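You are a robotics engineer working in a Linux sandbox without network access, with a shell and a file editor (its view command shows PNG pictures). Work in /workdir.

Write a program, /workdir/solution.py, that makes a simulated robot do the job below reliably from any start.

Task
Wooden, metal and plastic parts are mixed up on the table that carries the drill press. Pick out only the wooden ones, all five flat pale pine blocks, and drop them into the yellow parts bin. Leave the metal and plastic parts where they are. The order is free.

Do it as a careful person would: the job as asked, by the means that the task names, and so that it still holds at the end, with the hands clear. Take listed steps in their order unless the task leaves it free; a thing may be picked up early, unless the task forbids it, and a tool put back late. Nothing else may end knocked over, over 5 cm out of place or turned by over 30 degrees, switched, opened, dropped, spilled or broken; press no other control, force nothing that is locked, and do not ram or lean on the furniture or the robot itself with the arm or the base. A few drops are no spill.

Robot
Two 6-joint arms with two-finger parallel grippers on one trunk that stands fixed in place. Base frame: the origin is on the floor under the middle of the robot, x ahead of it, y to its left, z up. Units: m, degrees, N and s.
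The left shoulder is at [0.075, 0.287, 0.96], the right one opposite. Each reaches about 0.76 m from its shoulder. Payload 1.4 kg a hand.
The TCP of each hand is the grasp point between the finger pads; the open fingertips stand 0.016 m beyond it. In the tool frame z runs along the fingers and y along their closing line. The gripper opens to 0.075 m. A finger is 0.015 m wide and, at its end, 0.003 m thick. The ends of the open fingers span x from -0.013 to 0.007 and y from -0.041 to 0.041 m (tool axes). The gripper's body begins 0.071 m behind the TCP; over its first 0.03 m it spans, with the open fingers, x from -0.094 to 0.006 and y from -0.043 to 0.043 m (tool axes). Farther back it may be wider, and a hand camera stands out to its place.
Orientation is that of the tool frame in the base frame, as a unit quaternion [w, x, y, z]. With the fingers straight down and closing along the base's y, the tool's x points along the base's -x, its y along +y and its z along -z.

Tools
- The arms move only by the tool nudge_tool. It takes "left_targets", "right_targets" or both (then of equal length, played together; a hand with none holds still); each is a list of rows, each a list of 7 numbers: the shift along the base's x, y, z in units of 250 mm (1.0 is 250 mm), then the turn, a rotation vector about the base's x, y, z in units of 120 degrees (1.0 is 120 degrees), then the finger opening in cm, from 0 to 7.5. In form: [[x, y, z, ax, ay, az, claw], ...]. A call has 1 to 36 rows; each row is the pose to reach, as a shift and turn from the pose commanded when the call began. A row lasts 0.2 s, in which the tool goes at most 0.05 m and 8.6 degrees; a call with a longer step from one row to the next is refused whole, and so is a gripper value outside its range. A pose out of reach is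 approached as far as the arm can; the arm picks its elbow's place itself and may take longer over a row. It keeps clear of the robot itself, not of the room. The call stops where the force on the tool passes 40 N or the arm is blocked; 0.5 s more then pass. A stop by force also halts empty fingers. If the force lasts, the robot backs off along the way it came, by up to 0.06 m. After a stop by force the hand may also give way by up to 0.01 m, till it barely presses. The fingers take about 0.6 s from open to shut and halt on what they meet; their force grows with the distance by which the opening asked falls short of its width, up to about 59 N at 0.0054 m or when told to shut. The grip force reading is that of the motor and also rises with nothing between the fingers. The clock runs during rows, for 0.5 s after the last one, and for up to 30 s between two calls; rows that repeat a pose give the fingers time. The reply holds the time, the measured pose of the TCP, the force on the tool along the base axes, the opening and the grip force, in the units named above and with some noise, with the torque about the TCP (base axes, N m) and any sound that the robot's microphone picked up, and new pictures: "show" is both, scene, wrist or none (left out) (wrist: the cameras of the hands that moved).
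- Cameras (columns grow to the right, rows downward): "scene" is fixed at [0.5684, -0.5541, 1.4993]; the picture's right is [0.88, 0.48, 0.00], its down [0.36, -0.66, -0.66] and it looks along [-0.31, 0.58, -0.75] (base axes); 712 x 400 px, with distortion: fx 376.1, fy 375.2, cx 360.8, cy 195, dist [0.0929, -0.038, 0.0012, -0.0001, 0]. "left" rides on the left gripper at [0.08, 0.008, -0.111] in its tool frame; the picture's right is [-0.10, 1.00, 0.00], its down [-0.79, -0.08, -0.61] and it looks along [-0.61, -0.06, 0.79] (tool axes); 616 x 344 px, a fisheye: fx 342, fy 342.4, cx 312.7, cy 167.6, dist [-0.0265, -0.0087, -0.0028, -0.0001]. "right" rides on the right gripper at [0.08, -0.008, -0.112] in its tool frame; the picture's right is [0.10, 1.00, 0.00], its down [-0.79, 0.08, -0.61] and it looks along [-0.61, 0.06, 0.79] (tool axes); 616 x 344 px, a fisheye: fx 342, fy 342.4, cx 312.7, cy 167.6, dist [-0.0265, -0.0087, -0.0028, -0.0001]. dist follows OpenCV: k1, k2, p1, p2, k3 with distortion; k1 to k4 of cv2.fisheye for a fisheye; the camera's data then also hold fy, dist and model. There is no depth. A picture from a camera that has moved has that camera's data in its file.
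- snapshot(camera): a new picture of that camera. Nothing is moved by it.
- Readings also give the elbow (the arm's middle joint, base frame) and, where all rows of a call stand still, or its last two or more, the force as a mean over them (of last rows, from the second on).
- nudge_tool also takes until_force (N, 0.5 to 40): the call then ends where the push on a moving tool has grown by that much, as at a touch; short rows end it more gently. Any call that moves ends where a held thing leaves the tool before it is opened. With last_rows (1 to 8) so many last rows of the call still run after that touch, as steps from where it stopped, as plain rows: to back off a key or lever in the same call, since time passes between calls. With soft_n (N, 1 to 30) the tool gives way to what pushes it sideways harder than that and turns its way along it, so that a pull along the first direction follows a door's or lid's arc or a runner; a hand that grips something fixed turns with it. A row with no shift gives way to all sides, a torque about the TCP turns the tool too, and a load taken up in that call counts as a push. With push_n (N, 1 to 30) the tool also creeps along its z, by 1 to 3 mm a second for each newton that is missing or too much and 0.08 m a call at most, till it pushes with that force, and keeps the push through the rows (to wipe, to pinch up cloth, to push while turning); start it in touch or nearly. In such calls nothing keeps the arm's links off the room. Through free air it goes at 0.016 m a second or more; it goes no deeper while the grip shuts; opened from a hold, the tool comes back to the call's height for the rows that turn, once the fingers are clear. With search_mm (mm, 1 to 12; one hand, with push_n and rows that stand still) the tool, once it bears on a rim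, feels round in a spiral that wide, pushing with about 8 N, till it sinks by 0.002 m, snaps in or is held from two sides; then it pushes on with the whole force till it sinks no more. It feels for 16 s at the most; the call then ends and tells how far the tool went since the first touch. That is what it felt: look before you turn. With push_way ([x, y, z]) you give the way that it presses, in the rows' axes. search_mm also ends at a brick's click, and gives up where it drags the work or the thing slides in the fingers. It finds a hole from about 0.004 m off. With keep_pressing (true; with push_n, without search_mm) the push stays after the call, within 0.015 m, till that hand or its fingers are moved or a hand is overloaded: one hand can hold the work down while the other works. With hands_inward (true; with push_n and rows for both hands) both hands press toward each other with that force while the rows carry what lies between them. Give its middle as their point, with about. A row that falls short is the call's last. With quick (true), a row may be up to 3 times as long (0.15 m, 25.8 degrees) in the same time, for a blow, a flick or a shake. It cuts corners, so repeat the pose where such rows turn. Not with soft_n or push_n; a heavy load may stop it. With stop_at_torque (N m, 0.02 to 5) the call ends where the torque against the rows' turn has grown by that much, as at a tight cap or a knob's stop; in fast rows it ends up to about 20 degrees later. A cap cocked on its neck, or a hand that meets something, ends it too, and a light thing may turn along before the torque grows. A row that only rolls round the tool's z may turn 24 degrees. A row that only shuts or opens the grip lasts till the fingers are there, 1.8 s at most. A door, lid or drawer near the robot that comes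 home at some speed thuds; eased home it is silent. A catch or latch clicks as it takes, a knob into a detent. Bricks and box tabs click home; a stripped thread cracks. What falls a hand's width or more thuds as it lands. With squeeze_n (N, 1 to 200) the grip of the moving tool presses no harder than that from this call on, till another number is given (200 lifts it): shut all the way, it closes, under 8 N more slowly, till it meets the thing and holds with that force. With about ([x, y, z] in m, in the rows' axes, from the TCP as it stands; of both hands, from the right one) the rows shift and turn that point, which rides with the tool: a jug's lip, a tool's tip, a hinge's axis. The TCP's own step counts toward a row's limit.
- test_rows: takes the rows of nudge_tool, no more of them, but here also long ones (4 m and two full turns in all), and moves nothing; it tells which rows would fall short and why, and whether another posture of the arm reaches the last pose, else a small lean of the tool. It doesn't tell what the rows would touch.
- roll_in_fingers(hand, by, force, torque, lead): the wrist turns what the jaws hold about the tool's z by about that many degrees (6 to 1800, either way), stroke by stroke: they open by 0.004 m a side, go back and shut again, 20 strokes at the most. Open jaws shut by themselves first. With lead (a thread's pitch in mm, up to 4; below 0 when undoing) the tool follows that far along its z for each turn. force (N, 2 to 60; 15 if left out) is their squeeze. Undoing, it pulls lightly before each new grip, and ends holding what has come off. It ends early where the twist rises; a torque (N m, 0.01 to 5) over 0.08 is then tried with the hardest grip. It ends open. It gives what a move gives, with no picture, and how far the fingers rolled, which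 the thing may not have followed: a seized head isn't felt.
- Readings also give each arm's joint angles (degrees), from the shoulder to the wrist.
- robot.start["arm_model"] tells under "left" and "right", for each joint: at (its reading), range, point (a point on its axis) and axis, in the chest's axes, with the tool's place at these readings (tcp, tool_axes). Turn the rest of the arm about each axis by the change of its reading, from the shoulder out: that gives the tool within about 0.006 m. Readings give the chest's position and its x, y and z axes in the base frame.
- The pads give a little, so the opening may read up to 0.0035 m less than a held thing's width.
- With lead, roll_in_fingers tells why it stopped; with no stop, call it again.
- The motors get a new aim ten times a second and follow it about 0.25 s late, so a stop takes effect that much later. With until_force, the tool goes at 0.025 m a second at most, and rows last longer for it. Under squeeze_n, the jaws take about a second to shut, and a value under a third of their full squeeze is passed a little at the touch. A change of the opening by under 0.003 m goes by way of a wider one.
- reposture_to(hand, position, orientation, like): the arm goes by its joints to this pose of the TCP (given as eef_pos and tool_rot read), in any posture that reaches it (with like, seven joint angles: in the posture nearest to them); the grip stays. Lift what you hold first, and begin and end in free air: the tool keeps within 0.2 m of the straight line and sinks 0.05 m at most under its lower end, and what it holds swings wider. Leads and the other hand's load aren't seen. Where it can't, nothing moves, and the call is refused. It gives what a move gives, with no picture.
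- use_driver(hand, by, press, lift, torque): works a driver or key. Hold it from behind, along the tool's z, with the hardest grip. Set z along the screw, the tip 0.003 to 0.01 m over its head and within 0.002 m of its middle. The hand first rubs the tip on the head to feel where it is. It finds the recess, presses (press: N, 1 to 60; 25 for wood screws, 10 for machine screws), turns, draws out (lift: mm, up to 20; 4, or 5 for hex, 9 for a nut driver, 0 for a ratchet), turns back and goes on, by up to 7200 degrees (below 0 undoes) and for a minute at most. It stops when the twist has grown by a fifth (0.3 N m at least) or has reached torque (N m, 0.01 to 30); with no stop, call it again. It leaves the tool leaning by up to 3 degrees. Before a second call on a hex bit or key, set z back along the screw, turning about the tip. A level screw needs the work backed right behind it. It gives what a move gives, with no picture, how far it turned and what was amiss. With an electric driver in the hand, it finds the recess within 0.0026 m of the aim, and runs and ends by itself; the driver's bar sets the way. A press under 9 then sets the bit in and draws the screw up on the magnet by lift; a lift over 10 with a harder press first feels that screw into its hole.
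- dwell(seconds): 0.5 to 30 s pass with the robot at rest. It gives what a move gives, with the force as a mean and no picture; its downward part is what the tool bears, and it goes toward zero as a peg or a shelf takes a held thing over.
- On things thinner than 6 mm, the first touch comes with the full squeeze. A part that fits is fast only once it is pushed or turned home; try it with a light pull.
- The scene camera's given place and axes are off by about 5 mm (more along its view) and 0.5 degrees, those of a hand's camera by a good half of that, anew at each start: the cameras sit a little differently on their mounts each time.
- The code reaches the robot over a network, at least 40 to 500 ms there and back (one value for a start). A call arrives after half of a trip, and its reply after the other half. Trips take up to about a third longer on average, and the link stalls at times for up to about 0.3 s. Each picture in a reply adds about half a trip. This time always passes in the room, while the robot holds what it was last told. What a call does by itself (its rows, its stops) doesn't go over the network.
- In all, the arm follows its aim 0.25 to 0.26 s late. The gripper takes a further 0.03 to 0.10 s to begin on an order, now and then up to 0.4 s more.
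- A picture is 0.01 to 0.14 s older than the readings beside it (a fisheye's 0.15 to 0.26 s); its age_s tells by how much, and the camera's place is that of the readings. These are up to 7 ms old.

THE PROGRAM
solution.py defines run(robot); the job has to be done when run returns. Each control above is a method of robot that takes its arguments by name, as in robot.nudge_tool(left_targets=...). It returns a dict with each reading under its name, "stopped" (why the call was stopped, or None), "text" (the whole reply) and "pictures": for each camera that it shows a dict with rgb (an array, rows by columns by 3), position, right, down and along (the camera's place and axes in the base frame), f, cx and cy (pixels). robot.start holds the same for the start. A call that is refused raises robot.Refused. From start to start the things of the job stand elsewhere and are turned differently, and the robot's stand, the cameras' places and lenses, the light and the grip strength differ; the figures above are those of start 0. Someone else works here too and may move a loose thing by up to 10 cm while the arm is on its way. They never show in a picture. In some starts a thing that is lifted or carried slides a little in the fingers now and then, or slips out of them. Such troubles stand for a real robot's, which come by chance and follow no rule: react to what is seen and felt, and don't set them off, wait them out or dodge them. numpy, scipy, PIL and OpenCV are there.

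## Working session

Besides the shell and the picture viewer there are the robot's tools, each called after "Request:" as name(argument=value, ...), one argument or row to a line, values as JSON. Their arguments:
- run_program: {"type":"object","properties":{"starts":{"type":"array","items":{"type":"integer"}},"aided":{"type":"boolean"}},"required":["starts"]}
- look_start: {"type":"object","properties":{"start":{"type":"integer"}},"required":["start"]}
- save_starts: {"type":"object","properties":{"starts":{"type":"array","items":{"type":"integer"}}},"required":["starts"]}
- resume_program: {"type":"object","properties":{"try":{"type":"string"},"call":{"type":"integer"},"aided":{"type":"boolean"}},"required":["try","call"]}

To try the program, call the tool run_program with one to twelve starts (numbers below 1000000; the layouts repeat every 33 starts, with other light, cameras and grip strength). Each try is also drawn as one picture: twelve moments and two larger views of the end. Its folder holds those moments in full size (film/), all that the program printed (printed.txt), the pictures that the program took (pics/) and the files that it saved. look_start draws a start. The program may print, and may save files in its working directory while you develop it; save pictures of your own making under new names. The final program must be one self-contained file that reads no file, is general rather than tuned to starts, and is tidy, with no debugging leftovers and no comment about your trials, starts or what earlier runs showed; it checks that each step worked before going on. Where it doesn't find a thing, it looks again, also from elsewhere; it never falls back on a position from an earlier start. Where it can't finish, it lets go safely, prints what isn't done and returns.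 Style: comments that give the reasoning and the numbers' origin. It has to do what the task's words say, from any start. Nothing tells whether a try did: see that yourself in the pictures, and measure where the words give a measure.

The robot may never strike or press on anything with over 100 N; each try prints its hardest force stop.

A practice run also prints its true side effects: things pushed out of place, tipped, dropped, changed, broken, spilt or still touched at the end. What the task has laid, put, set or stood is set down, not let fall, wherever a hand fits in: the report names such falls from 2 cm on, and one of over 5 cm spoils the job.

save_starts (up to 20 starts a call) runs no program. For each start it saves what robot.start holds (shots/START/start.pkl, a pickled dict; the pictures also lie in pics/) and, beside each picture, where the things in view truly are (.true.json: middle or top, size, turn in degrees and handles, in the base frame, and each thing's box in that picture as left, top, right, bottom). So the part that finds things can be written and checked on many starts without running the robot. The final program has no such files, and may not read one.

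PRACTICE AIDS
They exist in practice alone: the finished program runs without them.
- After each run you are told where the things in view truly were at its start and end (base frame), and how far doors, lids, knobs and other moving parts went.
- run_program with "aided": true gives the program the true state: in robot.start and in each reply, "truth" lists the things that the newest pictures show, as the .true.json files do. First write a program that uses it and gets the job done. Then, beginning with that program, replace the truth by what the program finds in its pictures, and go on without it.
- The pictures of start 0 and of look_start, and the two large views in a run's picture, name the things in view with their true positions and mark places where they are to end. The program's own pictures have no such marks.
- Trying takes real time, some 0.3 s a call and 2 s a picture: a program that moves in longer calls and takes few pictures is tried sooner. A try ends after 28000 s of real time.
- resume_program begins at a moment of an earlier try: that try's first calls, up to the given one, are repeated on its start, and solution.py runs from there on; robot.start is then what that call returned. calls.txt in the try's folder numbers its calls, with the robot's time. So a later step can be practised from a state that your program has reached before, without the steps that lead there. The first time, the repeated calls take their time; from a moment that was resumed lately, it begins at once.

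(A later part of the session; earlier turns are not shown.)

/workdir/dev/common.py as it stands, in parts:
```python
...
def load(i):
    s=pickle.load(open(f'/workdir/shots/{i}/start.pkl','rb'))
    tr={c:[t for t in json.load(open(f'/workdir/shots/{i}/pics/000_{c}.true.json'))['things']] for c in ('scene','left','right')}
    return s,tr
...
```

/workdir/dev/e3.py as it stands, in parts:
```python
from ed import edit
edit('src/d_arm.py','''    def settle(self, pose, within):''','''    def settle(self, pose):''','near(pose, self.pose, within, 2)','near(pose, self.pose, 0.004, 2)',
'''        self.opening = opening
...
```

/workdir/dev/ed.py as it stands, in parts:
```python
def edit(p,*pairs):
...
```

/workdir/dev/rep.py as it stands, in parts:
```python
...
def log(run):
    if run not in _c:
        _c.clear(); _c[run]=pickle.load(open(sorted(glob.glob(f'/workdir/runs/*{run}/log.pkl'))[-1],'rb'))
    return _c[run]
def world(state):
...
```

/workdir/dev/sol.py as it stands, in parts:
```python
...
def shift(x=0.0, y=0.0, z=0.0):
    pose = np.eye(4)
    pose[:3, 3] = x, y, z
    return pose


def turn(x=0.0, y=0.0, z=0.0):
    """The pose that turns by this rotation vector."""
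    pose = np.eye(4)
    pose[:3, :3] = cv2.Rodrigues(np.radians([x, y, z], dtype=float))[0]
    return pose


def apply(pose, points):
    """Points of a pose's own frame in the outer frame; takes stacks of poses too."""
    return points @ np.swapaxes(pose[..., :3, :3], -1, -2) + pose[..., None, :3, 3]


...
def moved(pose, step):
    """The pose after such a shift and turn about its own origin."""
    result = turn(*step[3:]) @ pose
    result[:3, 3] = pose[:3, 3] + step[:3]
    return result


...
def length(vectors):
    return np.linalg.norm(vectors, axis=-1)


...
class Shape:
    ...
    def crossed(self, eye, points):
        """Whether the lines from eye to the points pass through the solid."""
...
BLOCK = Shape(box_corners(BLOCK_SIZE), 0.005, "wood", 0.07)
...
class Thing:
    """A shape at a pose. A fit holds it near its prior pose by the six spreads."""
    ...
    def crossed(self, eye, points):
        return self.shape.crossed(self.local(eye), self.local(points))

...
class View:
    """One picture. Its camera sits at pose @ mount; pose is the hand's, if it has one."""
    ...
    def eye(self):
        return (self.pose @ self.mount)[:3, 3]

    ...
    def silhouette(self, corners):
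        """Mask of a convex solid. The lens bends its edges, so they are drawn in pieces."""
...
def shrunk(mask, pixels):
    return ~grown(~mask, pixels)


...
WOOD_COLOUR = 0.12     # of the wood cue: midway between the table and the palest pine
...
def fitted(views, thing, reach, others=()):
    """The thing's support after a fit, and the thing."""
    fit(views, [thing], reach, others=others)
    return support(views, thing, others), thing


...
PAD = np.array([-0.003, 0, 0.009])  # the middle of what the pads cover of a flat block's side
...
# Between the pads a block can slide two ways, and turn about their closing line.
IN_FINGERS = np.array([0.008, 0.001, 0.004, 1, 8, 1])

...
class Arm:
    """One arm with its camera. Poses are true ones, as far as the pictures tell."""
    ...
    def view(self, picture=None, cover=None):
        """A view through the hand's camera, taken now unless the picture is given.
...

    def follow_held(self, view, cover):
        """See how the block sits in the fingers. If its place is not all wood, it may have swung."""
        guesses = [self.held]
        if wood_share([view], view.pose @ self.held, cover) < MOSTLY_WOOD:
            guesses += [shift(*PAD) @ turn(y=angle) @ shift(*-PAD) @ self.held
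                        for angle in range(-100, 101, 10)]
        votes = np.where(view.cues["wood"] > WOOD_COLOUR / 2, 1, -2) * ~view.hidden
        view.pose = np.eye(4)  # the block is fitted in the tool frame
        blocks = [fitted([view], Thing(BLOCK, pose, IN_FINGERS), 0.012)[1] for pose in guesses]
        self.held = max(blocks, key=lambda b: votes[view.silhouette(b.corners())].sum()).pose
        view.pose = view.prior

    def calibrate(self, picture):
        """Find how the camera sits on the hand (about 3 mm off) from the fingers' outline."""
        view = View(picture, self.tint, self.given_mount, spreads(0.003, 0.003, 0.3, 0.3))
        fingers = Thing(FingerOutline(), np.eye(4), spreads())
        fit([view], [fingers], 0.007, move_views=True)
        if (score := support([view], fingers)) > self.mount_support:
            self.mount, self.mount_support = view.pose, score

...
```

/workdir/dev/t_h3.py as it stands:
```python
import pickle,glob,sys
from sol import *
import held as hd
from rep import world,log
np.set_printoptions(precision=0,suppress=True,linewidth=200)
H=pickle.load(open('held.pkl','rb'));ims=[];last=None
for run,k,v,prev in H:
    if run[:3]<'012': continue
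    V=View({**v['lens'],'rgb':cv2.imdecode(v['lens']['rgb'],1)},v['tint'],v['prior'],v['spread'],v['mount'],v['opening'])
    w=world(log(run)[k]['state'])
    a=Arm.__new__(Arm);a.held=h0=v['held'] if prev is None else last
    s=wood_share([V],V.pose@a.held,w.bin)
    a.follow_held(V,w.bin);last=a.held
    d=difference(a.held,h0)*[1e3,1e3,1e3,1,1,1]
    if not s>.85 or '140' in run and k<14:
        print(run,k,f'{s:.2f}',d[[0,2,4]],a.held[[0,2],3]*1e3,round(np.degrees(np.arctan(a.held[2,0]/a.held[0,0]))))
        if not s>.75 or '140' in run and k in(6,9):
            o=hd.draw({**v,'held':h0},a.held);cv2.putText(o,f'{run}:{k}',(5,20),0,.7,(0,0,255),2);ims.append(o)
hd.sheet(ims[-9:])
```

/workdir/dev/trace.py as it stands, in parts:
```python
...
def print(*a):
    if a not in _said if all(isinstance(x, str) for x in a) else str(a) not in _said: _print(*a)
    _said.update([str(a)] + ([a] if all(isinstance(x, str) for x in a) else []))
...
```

View /workdir/pics/z.png

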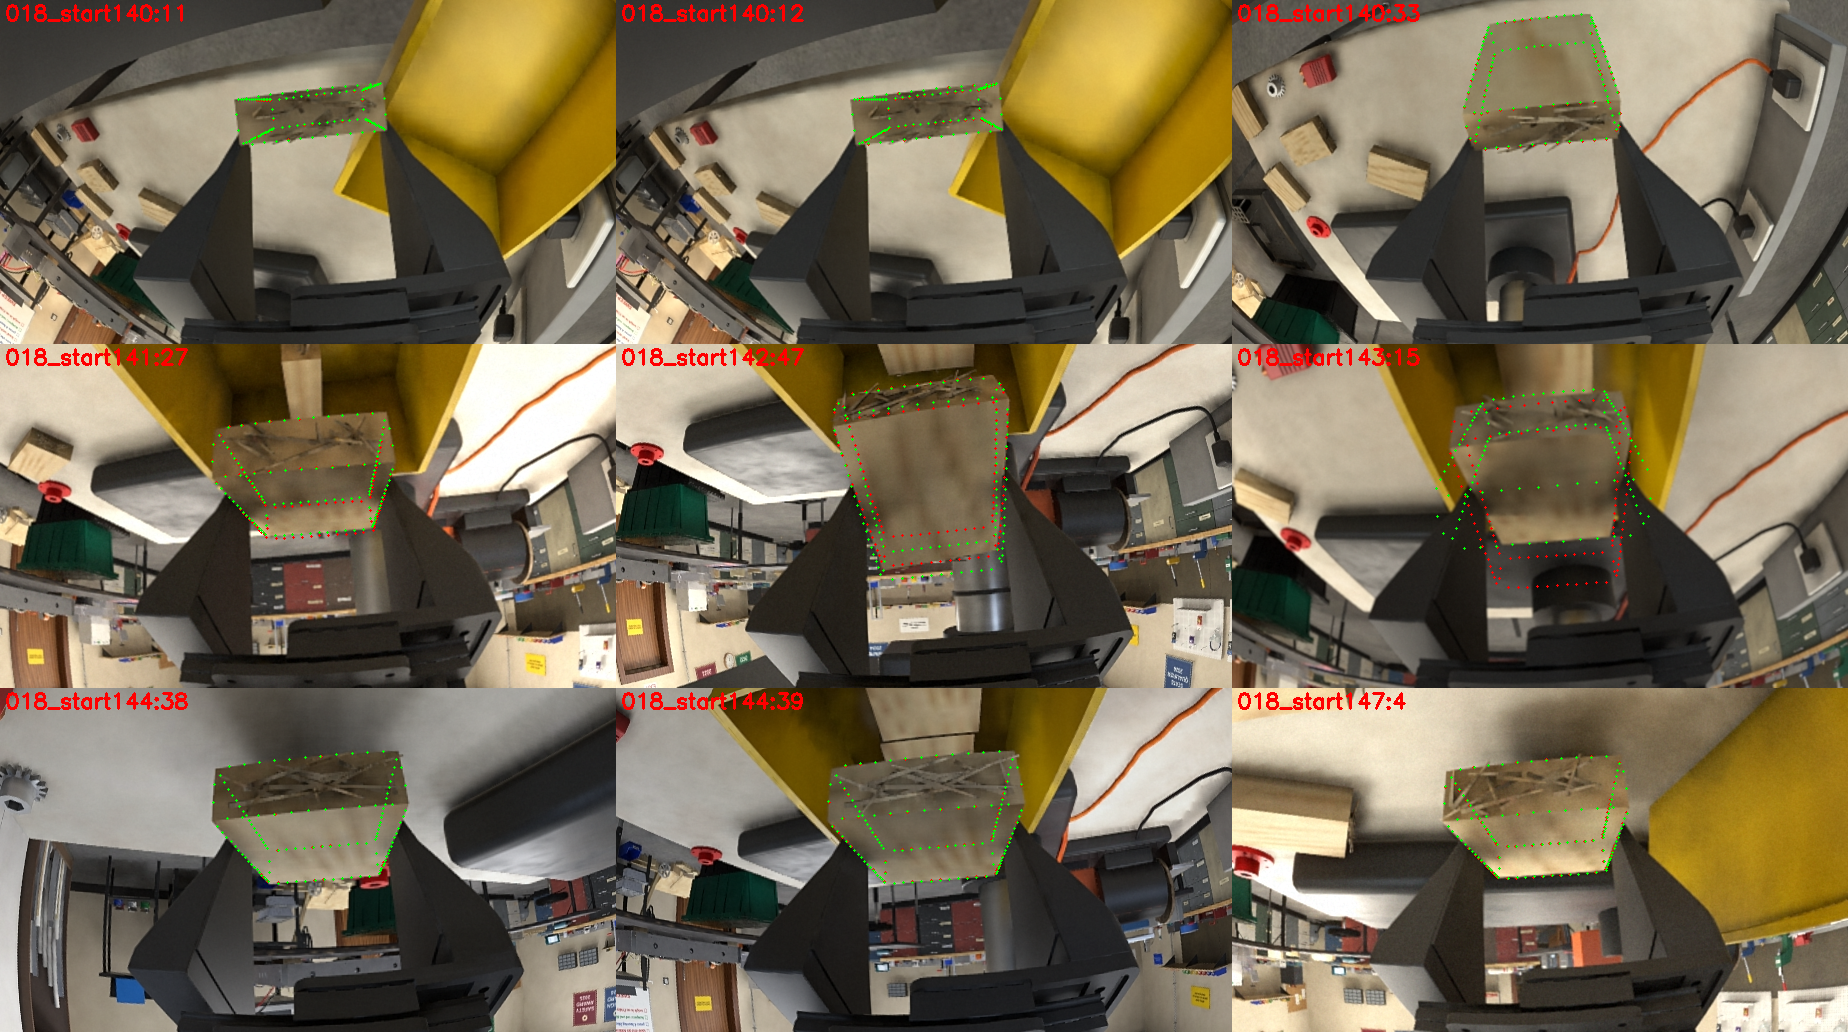

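```bash
cd /workdir/dev; export OPENBLAS_NUM_THREADS=1; python - <<'E'
from ed import edit
edit('src/d_arm.py',
('''    def follow_held(self, view, cover):''','''    def calibrate('''),
'''    def follow_held(self, view, cover):
        """See how the block sits in the fingers. If that is not all wood, it has swung round."""
        def swung(angle):
            pose = shift(*PAD) @ turn(y=angle) @ shift(*-PAD) @ self.held
            block = fitted([view], Thing(BLOCK, pose, IN_FINGERS), HELD_REACH)[1]
            colours = view.cues["wood"][shrunk(view.silhouette(block.corners()), 2) & ~view.hidden]
            bare = np.sum(colours < WOOD_COLOUR / 2)  # the hand shades it
            return len(colours) - 3 * bare, bare > 0.15 * len(colours), block.pose

        corners = apply(view.pose @ self.held, BLOCK.corners)
        covered = cover is not None and cover.crossed(view.eye, corners).any()
        view.pose = np.eye(4)  # the block is fitted in the tool frame
        _, misplaced, held = swung(0)
        if misplaced and not covered:
            _, _, held = max(map(swung, range(-100, 101, 10)), key=first)
        self.held, view.pose = held, view.prior

'''.replace('HELD_REACH','HELD_REACH'),
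'IN_FINGERS = np','HELD_REACH = 0.012\nIN_FINGERS = np')
E
cd ..; ./build.sh; cd dev;  cat > t_h4.py <<'E'
import pickle,glob,sys,sol
from sol import *
from rep import world,log
np.set_printoptions(precision=1,suppress=True,linewidth=200)
H=[h for h in pickle.load(open('held.pkl','rb')) if h[0][:3] in('014','016','018') and '140' not in h[0]]
P=[(a,b) for a,b in zip(H,H[1:]) if a[3] is None and b[3] is not None]
cfg=[(.012,8),(.008,8),(.008,4),(.006,4),(.005,8)]
def one(p):
    a,b=p;out=[];rng=np.random.default_rng(a[1])
    for (run,k,v,prev),dz,ang in((a,0,0),(b,.006,10),(b,0,25)):
        V=View({**v['lens'],'rgb':cv2.imdecode(v['lens']['rgb'],1)},v['tint'],v['prior'],v['spread'],v['mount'],v['opening'])
        w=world(log(run)[k]['state']);T=b[2]['held']
        h0=moved(T,np.r_[rng.normal()*.003,0,rng.normal()*.002-dz,0,rng.normal()*1.5+ang*rng.choice([-1,1]),0]);row=[]
        for sol.HELD_REACH,sol.IN_FINGERS[4] in cfg:
            arm=Arm.__new__(Arm);arm.held=h0;arm.follow_held(V,w.bin)
            row.append(length(apply(arm.held,BLOCK.corners)-apply(T,BLOCK.corners)).max()*1e3)
        out.append(row)
    return out
from multiprocessing import Pool
cv2.setNumThreads(1)
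R=np.array(Pool(2).map(one,P));print(len(R))
for j,c in enumerate(cfg): print(c,*[np.percentile(R[:,i,j],[50,90,97,100]) for i in range(3)])
E
time python t_h4.py
```

```text
1902 dev/sol.py
135
(0.012, 8) [ 1.2  8.3 11.3 17.8] [ 0.9 12.  15.6 20.1] [17.6 23.8 28.5 35.4]
(0.008, 8) [ 1.2  6.9  9.9 11.3] [ 1.9 15.1 20.1 25.7] [19.4 23.4 26.6 30.2]
(0.008, 4) [ 1.2  6.3  9.2 11. ] [10.3 15.3 20.  24.7] [22.5 26.7 29.1 31.2]
(0.006, 4) [ 1.3  6.3  9.2 10.5] [13.  16.4 20.  24.6] [22.2 26.  27.3 28.3]
(0.005, 8) [ 1.2  6.4  9.8 11.5] [11.3 15.8 18.6 23.1] [20.5 23.7 26.6 28.6]
real	0m19.819s
user	0m34.647s
sys	0m0.356s
```

```bash
cd /workdir/dev; export OPENBLAS_NUM_THREADS=1; python - <<'E'
from ed import edit
edit('src/d_arm.py','HELD_REACH = 0.012\n','','HELD_REACH','0.012')
edit('dev/t_h3.py',"if not s>.85 or '140' in run and k<14:","if abs(d[4])>14:")
E
cd ..; ./build.sh; cd dev; python t_h3.py; python t_plan.py | sed 's/ [0-9]*s / /' > plan_after.txt; diff plan_before.txt plan_after.txt | grep '^>' | cut -c1-300; python t_world.py > world_after.txt; diff world_before.txt world_after.txt
```

```text
1901 dev/sol.py
018_start140 5 0.09 [34. 36. 63.] [ 0. 43.] -65
018_start140 17 1.00 [16.  0. 19.] [11. 48.] -85
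018_start143 15 0.62 [  27.    4. -100.] [21.  7.] -88
> 0: L0.2/-0 (x-53 z2 p-0) L0.5/-12 (x46 z2 p-12) L0.5/-36 (x-53 z51 p12) R0.1/-24 ->[43 -4] L0.0/-12 (x46 z26 p-6) R0.0/-12 ->[43 -4] L0.0/-12 (x-53 z40 p-12) calls 146 Done: all five blocks are in the bin. | 
> 1: L0.6/-0 (x-53 z11 p-12) L1.0/-24 (x46 z19 p-0) R0.3/12 ->[47 -8] L0.1/-24 (x-53 z21 p-24) R0.1/-24 ->[47 -8] L0.1/-24 (x46 z38 p-0) SLIDEr[ 39 -19][ 32 -15]/-0 R0.1/-12 ->[47 -6] L0.1/-24 (x-53 z40 p-24) calls 181 Done: all five blocks are in the bin. | 
> 2: L0.2/-0 (x-53 z2 p-0) L0.7/-24 (x46 z20 p-12) R0.1/-0 ->[ 41 -12] L0.1/-24 (x-53 z21 p-24) R0.0/-12 ->[43 -4] L0.0/-12 (x46 z26 p-6) SLIDEr[53 -7][-70  -7]/15 L0.7/12* (x-53 z40 p12) calls 161 Done: all five blocks are in the bin. | 
> 3: SLIDEl[33  2][ 18 -30]/-0 L0.1/-12 (x-53 z2 p-12) L0.7/-12 (x46 z2 p-12) SLIDEl[46 -2][-48  14]/-0 L0.1/-0 (x-53 z21 p-0) R0.3/-36 ->[41 -6] L0.0/-12 (x46 z26 p-6) R0.0/-12 ->[ 37 -10] L0.0/-12 (x-53 z40 p-12) calls 174 Done: all five blocks are in the bin. | 
> 4: SLIDEr[36  0][ 16 -31]/-0 L0.2/-12 (x-53 z2 p-12) L0.7/-24 (x46 z11 p-24) R1.1/-36 ->[41 -6] L0.0/-12 (x-53 z21 p-12) R0.9/-36 ->[41 -6] L0.0/-12 (x46 z43 p-30) R0.0/-12 ->[39 -8] L0.0/-12 (x-53 z40 p-12) calls 179 Done: all five blocks are in the bin. | 
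> 5: L0.6/-0 (x-53 z2 p-0) L0.7/-12* (x46 z16 p-6) L0.5/-12 (x-53 z21 p-12) R0.3/-36 ->[43 -2] L0.0/-12 (x46 z26 p-6) R0.0/-12 ->[43 -4] L0.0/-12 (x-53 z40 p-12) calls 147 Done: all five blocks are in the bin. | 
> 6: L0.6/-0 (x-53 z7 p6) L0.3/-36 (x46 z19 p-12) L0.6/-12 (x-53 z26 p-6) R0.0/-12 ->[ 37 -10] L0.0/-12 (x46 z26 p-6) R0.3/-36 ->[39 -8] L0.0/-12 (x-53 z65 p24) calls 148 Done: all five blocks are in the bin. | 
> 7: L0.6/-0 (x-53 z11 p-12) L0.6/-36 (x46 z19 p-12) L1.0/-24 (x-53 z21 p-24) R0.4/-0* ->[ 37 -10] L0.0/-12 (x46 z26 p-6) R0.6/-0 ->[ 37 -10] L0.0/-12 (x-53 z40 p-12) calls 148 Done: all five blocks are in the bin. | 
> 8: L0.3/-36 (x-53 z7 p-30) L0.6/-0 (x46 z11 p12) L0.1/-24 (x-53 z21 p-24) R0.2/-24 ->[37 -8] L0.0/-12 (x46 z34 p6) R0.3/12 ->[37 -8] L0.0/-12 (x-53 z40 p-12) calls 147 Done: all five blocks are in the bin. | 
> 9: L1.1/-12* (x-53 z7 p-18) R0.5/-0 ->[41 -6] L0.4/-12 (x46 z20 p-0) L1.1/-36 (x-53 z21 p-36) R0.0/-12 ->[ 43 -12] L0.1/-24 (x46 z38 p-0) R0.3/12 ->[ 43 -12] L0.1/-24 (x-53 z40 p-24) calls 164 Done: all five blocks are in the bin. | 
> 10: SLIDEr[39 -3][ -1 -20]/-0 L0.5/-12* (x-53 z7 p-18) R0.0/-12 ->[41 -8] L0.1/-24 (x46 z19 p-0) R0.0/-12 ->[ 43 -10] L0.1/-24 (x-53 z21 p-24) R0.0/-12 ->[ 43 -10] L0.1/-24 (x46 z38 p-0) SLIDEr[54 -9][-69 -11]/15 R0.3/-36 ->[41 -8] L0.1/-24 (x-53 z40 p-24) calls 213 Done: all five blocks are in th
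> 11: L0.5/-36 (x-53 z27 p-0) L0.6/-0 (x46 z11 p-12) L0.8/-24 (x-53 z21 p-24) R0.0/-12 ->[45 -2] L0.0/-12 (x46 z26 p-18) R0.2/-24 ->[45 -2] L0.0/-12 (x-53 z40 p-12) calls 148 Done: all five blocks are in the bin. | 
> 12: L0.1/-24 (x-53 z2 p-24) L0.8/-24 (x46 z23 p-24) R0.8/-0* ->[43 -4] L0.0/-12 (x-53 z21 p-12) R0.0/-12 ->[43 -4] L0.0/-12 (x46 z30 p-24) SLIDEr[ 55 -16][-63  31]/15 L0.3/-36 (x-53 z40 p-36) calls 160 Done: all five blocks are in the bin. | 
> 13: L0.2/-0 (x-53 z2 p-0) L0.7/-24 (x46 z7 p-18) R0.3/-36 ->[ 43 -10] L0.1/-24 (x-53 z21 p-24) SLIDEr[53 -3][-50  -2]/-0 L0.4/-12* (x46 z26 p-18) R0.0/-12 ->[ 43 -12] L0.1/-24 (x-53 z40 p-24) calls 162 Done: all five blocks are in the bin. | 
> 14: L0.8/-0* (x-53 z2 p-0) L0.5/-12 (x46 z2 p-12) SLIDEl[38  6][ 33 -37]/-0 L0.1/-24 (x-53 z21 p-24) R0.3/-36 ->[43 -4] L0.0/-12 (x46 z26 p-6) R0.0/-12 ->[43 -4] L0.0/-12 (x-53 z40 p-12) calls 160 Done: all five blocks are in the bin. | 
> 15: L0.3/-36 (x-53 z27 p-0) L1.2/-12* (x46 z2 p-12) L0.9/-24 (x-53 z21 p-24) R0.0/-12 ->[47 -6] L0.1/-24 (x46 z26 p-18) SLIDEr[ 57 -12][-69 -11]/-0 R0.1/-24 ->[47 -8] L0.1/-24 (x-53 z40 p-24) calls 160 Done: all five blocks are in the bin. | 
> 16: L1.4/-12* (x-53 z2 p-12) L0.8/-24 (x46 z20 p-12) SLIDEl[56  5][-46 -20]/-0 L0.1/-24 (x-53 z21 p-24) R0.0/-12 ->[47 -2] L0.1/-24 (x46 z26 p-18) R1.0/12* ->[47 -6] L0.1/-24 (x-53 z40 p-24) calls 159 Done: all five blocks are in the bin. | 
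> 17: L0.4/-12* (x-53 z2 p-12) L0.3/-36 (x46 z19 p-12) L0.7/-24 (x-53 z26 p-18) R0.2/-12 ->[ 43 -12] L0.1/-24 (x46 z26 p-18) R0.0/-12 ->[ 41 -12] L0.1/-24 (x-53 z65 p12) calls 146 Done: all five blocks are in the bin. | 
> 18: L0.8/-12* (x-53 z2 p-12) L0.3/-36 (x46 z11 p-24) SLIDEl[51 -4][-29 -40]/-0 L0.1/-24 (x-53 z21 p-24) R0.0/-12 ->[ 43 -10] L0.1/-24 (x46 z30 p-24) SLIDEr[ 55 -26][-20   1]/-0 R0.1/-24 ->[ 43 -12] L0.1/-24 (x-53 z40 p-24) calls 175 Done: all five blocks are in the bin. | 
> 19: L0.3/-36 (x-53 z7 p-30) L1.2/-0* (x46 z16 p-6) L1.6/-36 (x-53 z21 p-36) R0.3/-36 ->[43 -4] L0.0/-12 (x46 z26 p-6) R0.0/-12 ->[ 41 -12] L0.1/-24 (x-53 z40 p-24) calls 148 Done: all five blocks are in the bin. | 
```

```bash
cd /workdir && ls && wc -l src/*.py && awk 'length>100 {print FILENAME": "FNR}' src/*.py && cat build.sh
```

```text
build.sh
dev
pics
runs
shots
solution.py
src
src_v2
src_v3
src_v3b
src_v4a
src_v4b
src_v4c
start0
tr.sh
  216 src/a_base.py
  256 src/b_view.py
  401 src/c_world.py
  390 src/d_arm.py
  282 src/e_plan.py
  356 src/f_job.py
 1901 total
#!/bin/bash
cd /workdir; cat src/[a-f]_*.py > dev/sol.py
case "$1" in final) cp dev/sol.py solution.py;; sab) cat dev/sol.py dev/trace.py dev/sabotage.py > solution.py;; *) cat dev/sol.py dev/trace.py > solution.py;; esac
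python -c "import ast;ast.parse(open('solution.py').read())"; wc -l dev/sol.py
```

```bash
cd /workdir && cat src/d_arm.py
```

```text
# ------------------------------------------------------------------- the arms

ROWS_A_CALL, ROW_UNITS = 36, np.repeat([0.25, 120], 3)  # of nudge_tool
FINGERS_DOWN = turn(y=180)
PAD = np.array([-0.003, 0, 0.009])  # the middle of what the pads cover of a flat block's side
FINGERTIP = 0.016  # beyond the TCP
LET_GO = 0.010     # how much wider than a block the fingers open to let it go
MOST_LEAD = 0.05   # of the command over the tool; the soft joints then push with some 15 N
# Between the pads a block can slide two ways, and turn about their closing line.
IN_FINGERS = np.array([0.008, 0.001, 0.004, 1, 8, 1])


def tool_poses(numbers):
    """Poses from rows of x, y, z, yaw, roll and pitch.

    With all angles 0 the fingers point down. The pitch is about their closing
    line; below zero, the fingertips lead and the wrist stays nearer the robot.
    """
    numbers = np.asarray(numbers, float)
    rows = numbers.reshape(-1, 6)
    poses = np.tile(np.eye(4), (len(rows), 1, 1))
    poses[:, :3, :3] = Rotation.from_euler("ZXY", rows[:, 3:], degrees=True).as_matrix()
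    poses[:, :3, 3] = rows[:, :3]
    return (poses @ FINGERS_DOWN).reshape(numbers.shape[:-1] + (4, 4))


def tool_numbers(pose):
    angles = Rotation.from_matrix((pose @ FINGERS_DOWN)[:3, :3]).as_euler("ZXY", degrees=True)
    return np.r_[pose[:3, 3], angles]


def hand_spheres(opening, held=None):
    """The hand, with a block held at that pose, as rows of x, y, z, radius (tool frame).

    A finger is a triangular plate, straight at the back and slanting forward,
    that thickens from 3 mm at its tip to 23.5 mm at its root.
    """
    rows = []
    for z in np.linspace(FINGERTIP, -0.062, 9):
        front = np.interp(z, [-0.049, -0.040, -0.025, 0.005, 0.016],
                          [-0.095, -0.068, -0.046, -0.019, -0.007])
        outer = opening / 2 + np.interp(z, [-0.053, 0.016], [0.0235, 0.003])
        rows += [(x, side * outer, z, 0) for side in (-1, 1)
                 for x in np.linspace(front, 0.007, 2 + int((0.007 - front) / 0.018))]
    rows += [(x, y, -0.078, 0.012) for x in (-0.082, -0.056, -0.03, -0.005)
             for y in (-0.032, 0, 0.032)]                              # slides
    rows += [(-0.044, 0, z, 0.033) for z in (-0.11, -0.145, -0.18)]     # motors
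    rows += [(0.02, 0, -0.116, 0.01), (0.05, 0, -0.116, 0.01), (0.086, 0, -0.119, 0.022)]  # camera
    if held is not None:
        rows += [(*point, 0) for point in apply(held, np.r_[BLOCK.corners, BLOCK.points[::4]])]
    return np.array(rows)


def distance_to_boxes(points, boxes):
    """Distance of each point from the nearest of the boxes (pose, size); negative inside."""
    flat = points.reshape(-1, 3).T.astype(np.float32)
    nearest = np.ones(flat.shape[1], np.float32)
    for pose, size in boxes:
        inverse = np.linalg.inv(pose).astype(np.float32)
        beyond = np.abs(inverse[:3, :3] @ flat + inverse[:3, 3:]) - np.float32(size)[:, None] / 2
        outside = np.sqrt(np.square(np.maximum(beyond, 0)).sum(axis=0))
        nearest = np.minimum(nearest, outside + np.minimum(beyond.max(axis=0), 0))
    return nearest.reshape(points.shape[:-1])


class Linkage:
    """An arm's joints and wrist, worked out in closed form from the tool's pose.

    Joint 1 swings the arm's plane, joints 2 to 4 bend in it, and the axes of
    joints 5 and 6 meet in that plane at a point that is fixed in the tool.
    """

    def __init__(self, model, chest):
        used = [0, 1, 3, 4, 5, 6]  # the model lists a fixed third joint
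        points = np.array(model["point"])[used] + chest
        axes = np.array(model["axis"])[used]
        tool = shift(*(np.array(model["tcp"]) + chest))
        tool[:3, :3] = np.array(model["tool_axes"]).T
        wrist = points[5] + axes[5] * ((points[4] - points[5]) @ axes[5])
        self.wrist = (wrist - tool[:3, 3]) @ tool[:3, :3]
        self.root = np.r_[points[0, :2], points[1, 2]]
        self.offset, self.upper, self.fore, self.drop = length(
            np.diff([self.root, *points[1:4], wrist], axis=0))
        signs = np.sign(np.sum(axes * self.jacobian(tool)[3:].T, axis=1))
        travel = np.array(model["range"])[used] - np.array(model["at"])[used, None]
        self.limits = np.sort(self.solve(tool)[0][:, None] + signs[:, None] * travel, axis=1)

    def solve(self, poses):
        """Joint angles, by this class's own zeros, and the wrist's points and axes."""
        wrist = poses[..., :3, :3] @ self.wrist + poses[..., :3, 3]
        out = unit((wrist - self.root) * [1, 1, 0])
        across = np.cross([0, 0, 1], out)
        ahead = unit(np.cross(poses[..., :3, 2], across))
        up = np.cross(ahead, across)
        knuckle = wrist + self.drop * up
        shoulder = self.root + self.offset * out
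        span = knuckle - shoulder
        excess = length(span) ** 2 - self.upper ** 2 - self.fore ** 2
        bend = np.arccos(np.clip(excess / (2 * self.upper * self.fore), -1, 1))

        def angle(vector, sine_axis, cosine_axis):
            return np.arctan2(np.sum(vector * sine_axis, -1), np.sum(vector * cosine_axis, -1))

        lift = angle(span, out, [0, 0, 1]) - np.arctan2(self.fore * np.sin(bend),
                                                        self.upper + self.fore * np.cos(bend))
        angles = [angle(out, [0, 1, 0], [1, 0, 0]), lift, bend,
                  np.pi + angle(up, out, [0, 0, 1]) - lift - bend,
                  angle(poses[..., :3, 2], across, -up),
                  angle(ahead, poses[..., :3, 1], -poses[..., :3, 0])]
        forearm = out * np.sin(lift + bend)[..., None] + np.cos(lift + bend)[..., None] * [0, 0, 1]
        return np.degrees(np.stack(angles, axis=-1)), dict(
            shoulder=shoulder, knuckle=knuckle, wrist=wrist, forearm=forearm, ahead=ahead,
            across=across, up=up, spare=self.upper + self.fore - length(span))

    def jacobian(self, pose):
        """The tool's shift and turn for one degree of each joint; a column a joint."""
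        frame = self.solve(pose)[1]
        elbow = frame["knuckle"] - self.fore * frame["forearm"]
        points = [self.root, frame["shoulder"], elbow, frame["knuckle"], *[frame["wrist"]] * 2]
        axes = [[0, 0, 1], *[frame["across"]] * 3, frame["ahead"], pose[:3, 2]]
        return np.c_[np.radians(np.cross(axes, pose[:3, 3] - points)), axes].T

    def reach_left(self, poses, offsets):
        """How far the poses are from the arm's limits; a degree of a joint counts as 3 mm."""
        angles, frame = self.solve(poses)
        low, high = self.limits.T + offsets
        degrees = np.minimum(angles - low, high - angles).min(axis=-1)
        return np.minimum(frame["spare"], 0.003 * degrees)

    def spheres(self, poses, hand):
        """Middles and radii of spheres that fill the hand, wrist and forearm at each pose."""
        frame = self.solve(poses)[1]
        # Joint 5's motor stands 0.1 m ahead of the wrist; over it sit its bracket and joint 4.
        wrist = np.array([[0.045, 0, 0, 0.040], [0.072, 0, 0, 0.043],
                          [0.045, 0.025, 0.035, 0.025], [0.045, -0.025, 0.035, 0.025],
                          [0, 0.015, self.drop, 0.042], [0, -0.015, self.drop, 0.042]])
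        axes = np.stack([frame["ahead"], frame["across"], frame["up"]], axis=-2)
        back = np.arange(0.06, self.fore, 0.06)[:, None]
        centres = np.concatenate([
            apply(poses, hand[:, :3]), frame["wrist"][..., None, :] + wrist[:, :3] @ axes,
            frame["knuckle"][..., None, :] - back * frame["forearm"][..., None, :]], axis=-2)
        return centres, np.r_[hand[:, 3], wrist[:, 3], [0.04] * len(back)]


def lowest_point(poses, hand):
    return (apply(poses, hand[:, :3])[..., 2] - hand[:, 3]).min(axis=-1)


def squared_up(held):
    """The pose, in the tool frame, that a block takes as the pads shut on it."""
    across = held[:3, np.abs(held[1, :3]).argmax()]
    return moved(held, np.r_[0, -held[1, 3], 0, np.degrees(np.cross(across, across.round()))])


def shortfall(value, wanted):
    """A cost that is 0 where the value is as wanted, and 1 where it is down to zero."""
    return np.maximum(0, 1 - value / wanted) ** 2


class Setback(Exception):
    """A step did not work; the job goes on from what is seen next."""


class ReadingError:
    """How a hand's true pose differs from the one that is read.

    Most of it comes from a fixed offset in each joint, found by least squares
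    over all looks. What the last look leaves over is trusted near that look only.
    """
    AT_FIRST = spreads(0.006, 0.006, 3, 3)       # as the robot's description gives it
    LEFT_OVER = spreads(0.004, 0.004, 0.8, 0.8)  # from sag and play, which no offset explains

    def __init__(self, linkage, pose):
        self.linkage, self.sums = linkage, np.eye(6, 7) / 3 ** 2
        self.learn(pose, pose, self.AT_FIRST)

    def learn(self, read, true, spread):
        error, jacobian = difference(true, read), self.linkage.jacobian(read)
        self.sums += jacobian.T / spread ** 2 @ np.c_[jacobian, error]
        self.covariance = np.linalg.inv(self.sums[:, :6])
        self.offsets = self.covariance @ self.sums[:, 6]
        self.last, self.remainder = read, error - jacobian @ self.offsets

    def nearness(self, read):
        return np.exp(-length(difference(read, self.last) / np.repeat([0.15, 60], 3)) ** 2)

    def at(self, read):
        return self.linkage.jacobian(read) @ self.offsets + self.nearness(read) * self.remainder

    def spread(self, read):
        jacobian = self.linkage.jacobian(read)
        return np.sqrt(np.diag(jacobian @ self.covariance @ jacobian.T)
                       + (1 - 0.8 * self.nearness(read)) * self.LEFT_OVER ** 2)


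class Arm:
    """One arm with its camera. Poses are true ones, as far as the pictures tell."""

    def __init__(self, robot, side):
        self.robot, self.side, self.reply = robot, side, robot.start
        self.linkage = Linkage(robot.start["arm_model"][side],
                               np.array(robot.start["chest position"]))
        self.error = ReadingError(self.linkage, self.read_pose)
        self.command, self.opening = self.read_pose, FULL_OPENING
        self.held = None  # the held block's pose in the tool frame
        picture = robot.start["pictures"][side]
        self.tint = table_tint(picture["rgb"])
        self.given_mount = np.linalg.inv(self.read_pose) @ camera_pose(picture)
        self.mount, self.mount_support = self.given_mount, 0

    @property
    def read_pose(self):
        pose = shift(*self.reply[self.side + "_eef_pos"])
        w, x, y, z = self.reply[self.side + "_tool_rot"]
        pose[:3, :3] = Rotation.from_quat([x, y, z, w]).as_matrix()
        return pose

    @property
    def pose(self):
        return moved(self.read_pose, self.error.at(self.read_pose))

    @property
    def lead(self):
        return difference(self.command, self.read_pose)

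    @property
    def width(self):
        return self.reply[self.side + "_width"]

    @property
    def hand(self):
        return hand_spheres(max(self.width, self.opening), self.held)

    def as_read(self, pose):
        return moved(pose, -self.error.at(moved(pose, -self.error.at(pose))))

    def reach_left(self, poses):
        return self.linkage.reach_left(poses, self.error.offsets)

    def room_left(self, poses, boxes, hand):
        """The least gap between the boxes and the arm at each pose."""
        centres, radii = self.linkage.spheres(poses, hand)
        return (distance_to_boxes(centres, boxes) - radii).min(axis=-1)

    def box(self, pose):
        """A box round hand, wrist and forearm at this pose, for the other arm to keep out of."""
        centres, radii = self.linkage.spheres(pose, self.hand)
        low, high = (centres.T - radii).min(axis=1), (centres.T + radii).max(axis=1)
        return box_between(np.eye(4), low, high)

    def view(self, picture=None, cover=None):
        """A view through the hand's camera, taken now unless the picture is given.

        The cover is a thing that may stand between the camera and the held block.
        """
        if picture is None:
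            picture = self.robot.snapshot(camera=self.side)["pictures"][self.side]
        if self.width > FULL_OPENING - 0.0006:
            self.calibrate(picture)
        view = View(picture, self.tint, self.pose, self.error.spread(self.read_pose),
                    self.mount, self.width)
        if self.held is not None:
            self.follow_held(view, cover)
            view.hidden |= grown(view.silhouette(apply(view.pose @ self.held, BLOCK.corners)), 12)
        return view

    def follow_held(self, view, cover):
        """See how the block sits in the fingers. If that is not all wood, it has swung round."""
        def swung(angle):
            pose = shift(*PAD) @ turn(y=angle) @ shift(*-PAD) @ self.held
            block = fitted([view], Thing(BLOCK, pose, IN_FINGERS), 0.012)[1]
            colours = view.cues["wood"][shrunk(view.silhouette(block.corners()), 2) & ~view.hidden]
            bare = np.sum(colours < WOOD_COLOUR / 2)  # the hand shades it
            return len(colours) - 3 * bare, bare > 0.15 * len(colours), block.pose

        corners = apply(view.pose @ self.held, BLOCK.corners)
        covered = cover is not None and cover.crossed(view.eye, corners).any()
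        view.pose = np.eye(4)  # the block is fitted in the tool frame
        _, misplaced, held = swung(0)
        if misplaced and not covered:
            _, _, held = max(map(swung, range(-100, 101, 10)), key=first)
        self.held, view.pose = held, view.prior

    def calibrate(self, picture):
        """Find how the camera sits on the hand (about 3 mm off) from the fingers' outline."""
        view = View(picture, self.tint, self.given_mount, spreads(0.003, 0.003, 0.3, 0.3))
        fingers = Thing(FingerOutline(), np.eye(4), spreads())
        fit([view], [fingers], 0.007, move_views=True)
        if (score := support([view], fingers)) > self.mount_support:
            self.mount, self.mount_support = view.pose, score

    def learn(self, view, things):
        """Take the hand's true pose from a fitted view; the more it shows, the more it counts."""
        shown = np.clip(sum(support([view], thing, things) for thing in things), 0.01, 1)
        self.error.learn(self.read_pose, view.pose, self.error.LEFT_OVER / np.sqrt(shown))

    def send(self, commands):
        """Play commanded poses, one a row. Raises Setback where the arm is held up."""
        for done in range(0, len(commands), ROWS_A_CALL):
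            part = commands[done:done + ROWS_A_CALL]
            rows = [[*(difference(pose, self.command) / ROW_UNITS).tolist(),
                     100 * float(self.opening)] for pose in part]
            try:
                self.reply = self.robot.nudge_tool(**{self.side + "_targets": rows})
            except self.robot.Refused as refusal:
                raise Setback(str(refusal)) from refusal
            self.command = part[-1]
            if self.reply["stopped"]:
                self.command = self.read_pose
                raise Setback(self.reply["stopped"])

    def move(self, *poses, step=0.03, keep_lead=False):
        """Go through the poses in straight lines, by step and 7 degrees a row at most.

        Friction leaves the tool some millimetres behind its command. With
        keep_lead that lead stays, which makes a short move onward exact.
        """
        corners = [moved(self.as_read(pose), keep_lead * self.lead) for pose in poses]
        commands = []
        for start, end in itertools.pairwise(map(tool_numbers, [self.command] + corners)):
            change = end - start
            rows = int(max(length(change[:3]) / step, np.abs(change[3:]).sum() / 7)) + 1
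            # The repeated last row keeps the lagging arm from cutting the corner.
            commands += [*tool_poses(np.linspace(start, end, rows + 1)[1:]), tool_poses(end)]
        self.send(commands)
        if length(self.lead[:3]) > MOST_LEAD:
            self.move(self.pose)
            raise Setback("the hand is held up")

    def settle(self, pose):
        """Work off what friction leaves of the way to the pose."""
        for _ in range(4):
            if near(pose, self.pose, 0.004, 2):
                return
            error = difference(pose, self.pose)
            if length(self.lead[:3] + error[:3]) > MOST_LEAD:
                raise Setback("the hand is held up short of its aim")
            self.send([moved(self.command, np.clip(0.9 * error, -4, 4))])

    def lower(self, pose, step):
        """Go down to the pose in steps, steering at each. Gives the height that is left.

        Friction holds the tool up to 11 mm over its command. If it stays higher and no
        longer follows, it has met something, on which it then presses with under 10 N.
        """
        start = self.pose
        count = int(abs(start[2, 3] - pose[2, 3]) / step) + 1
        for done in range(1, count + 1):
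            lag = max(0, -self.lead[2])
            self.move(moved(start, done / count * difference(pose, start)), keep_lead=True)
            if -self.lead[2] > (np.clip(lag + 0.005, 0.012, 0.02) if done > 1 else 0.02):
                break
        return self.pose[2, 3] - pose[2, 3]

    def press(self, pose):
        """Go on down onto what lies at the pose, till the tool no longer follows (some 5 N)."""
        for _ in range(6):
            height = self.pose[2, 3]
            self.send([raised(self.command, -0.007)])
            if self.pose[2, 3] < pose[2, 3] - 0.8 * BLOCK_SIZE[2]:
                break
            if height - self.pose[2, 3] < 0.0015:
                return
        raise Setback("the fingertips have missed a block")

    def drag(self, way):
        """Go this level way slowly, steering five times, and keep pressing down as before."""
        start = self.pose
        for share in (0.25, 0.5, 0.75, 1, 1):
            aim = shift(*share * way, self.pose[2, 3] - start[2, 3]) @ start
            self.move(aim, step=0.006, keep_lead=True)

    def set_fingers(self, opening):
        self.opening = min(opening, FULL_OPENING)
        self.send([self.command] * 2)

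    def let_go(self, away):
        """Open by a little, which needs no room, and fully only at the pose away."""
        if not self.holds_block():
            raise Setback("a block has slipped out")
        self.held = None
        self.set_fingers(self.width + LET_GO)
        self.move(away, step=0.02)
        self.set_fingers(FULL_OPENING)

    def holds_block(self):
        """Whether the shut jaws are a block's width or thickness apart; the pads give 3.5 mm."""
        return self.opening == 0 and np.abs(self.width - BLOCK_SIZE[1:]).min() < 0.006
```

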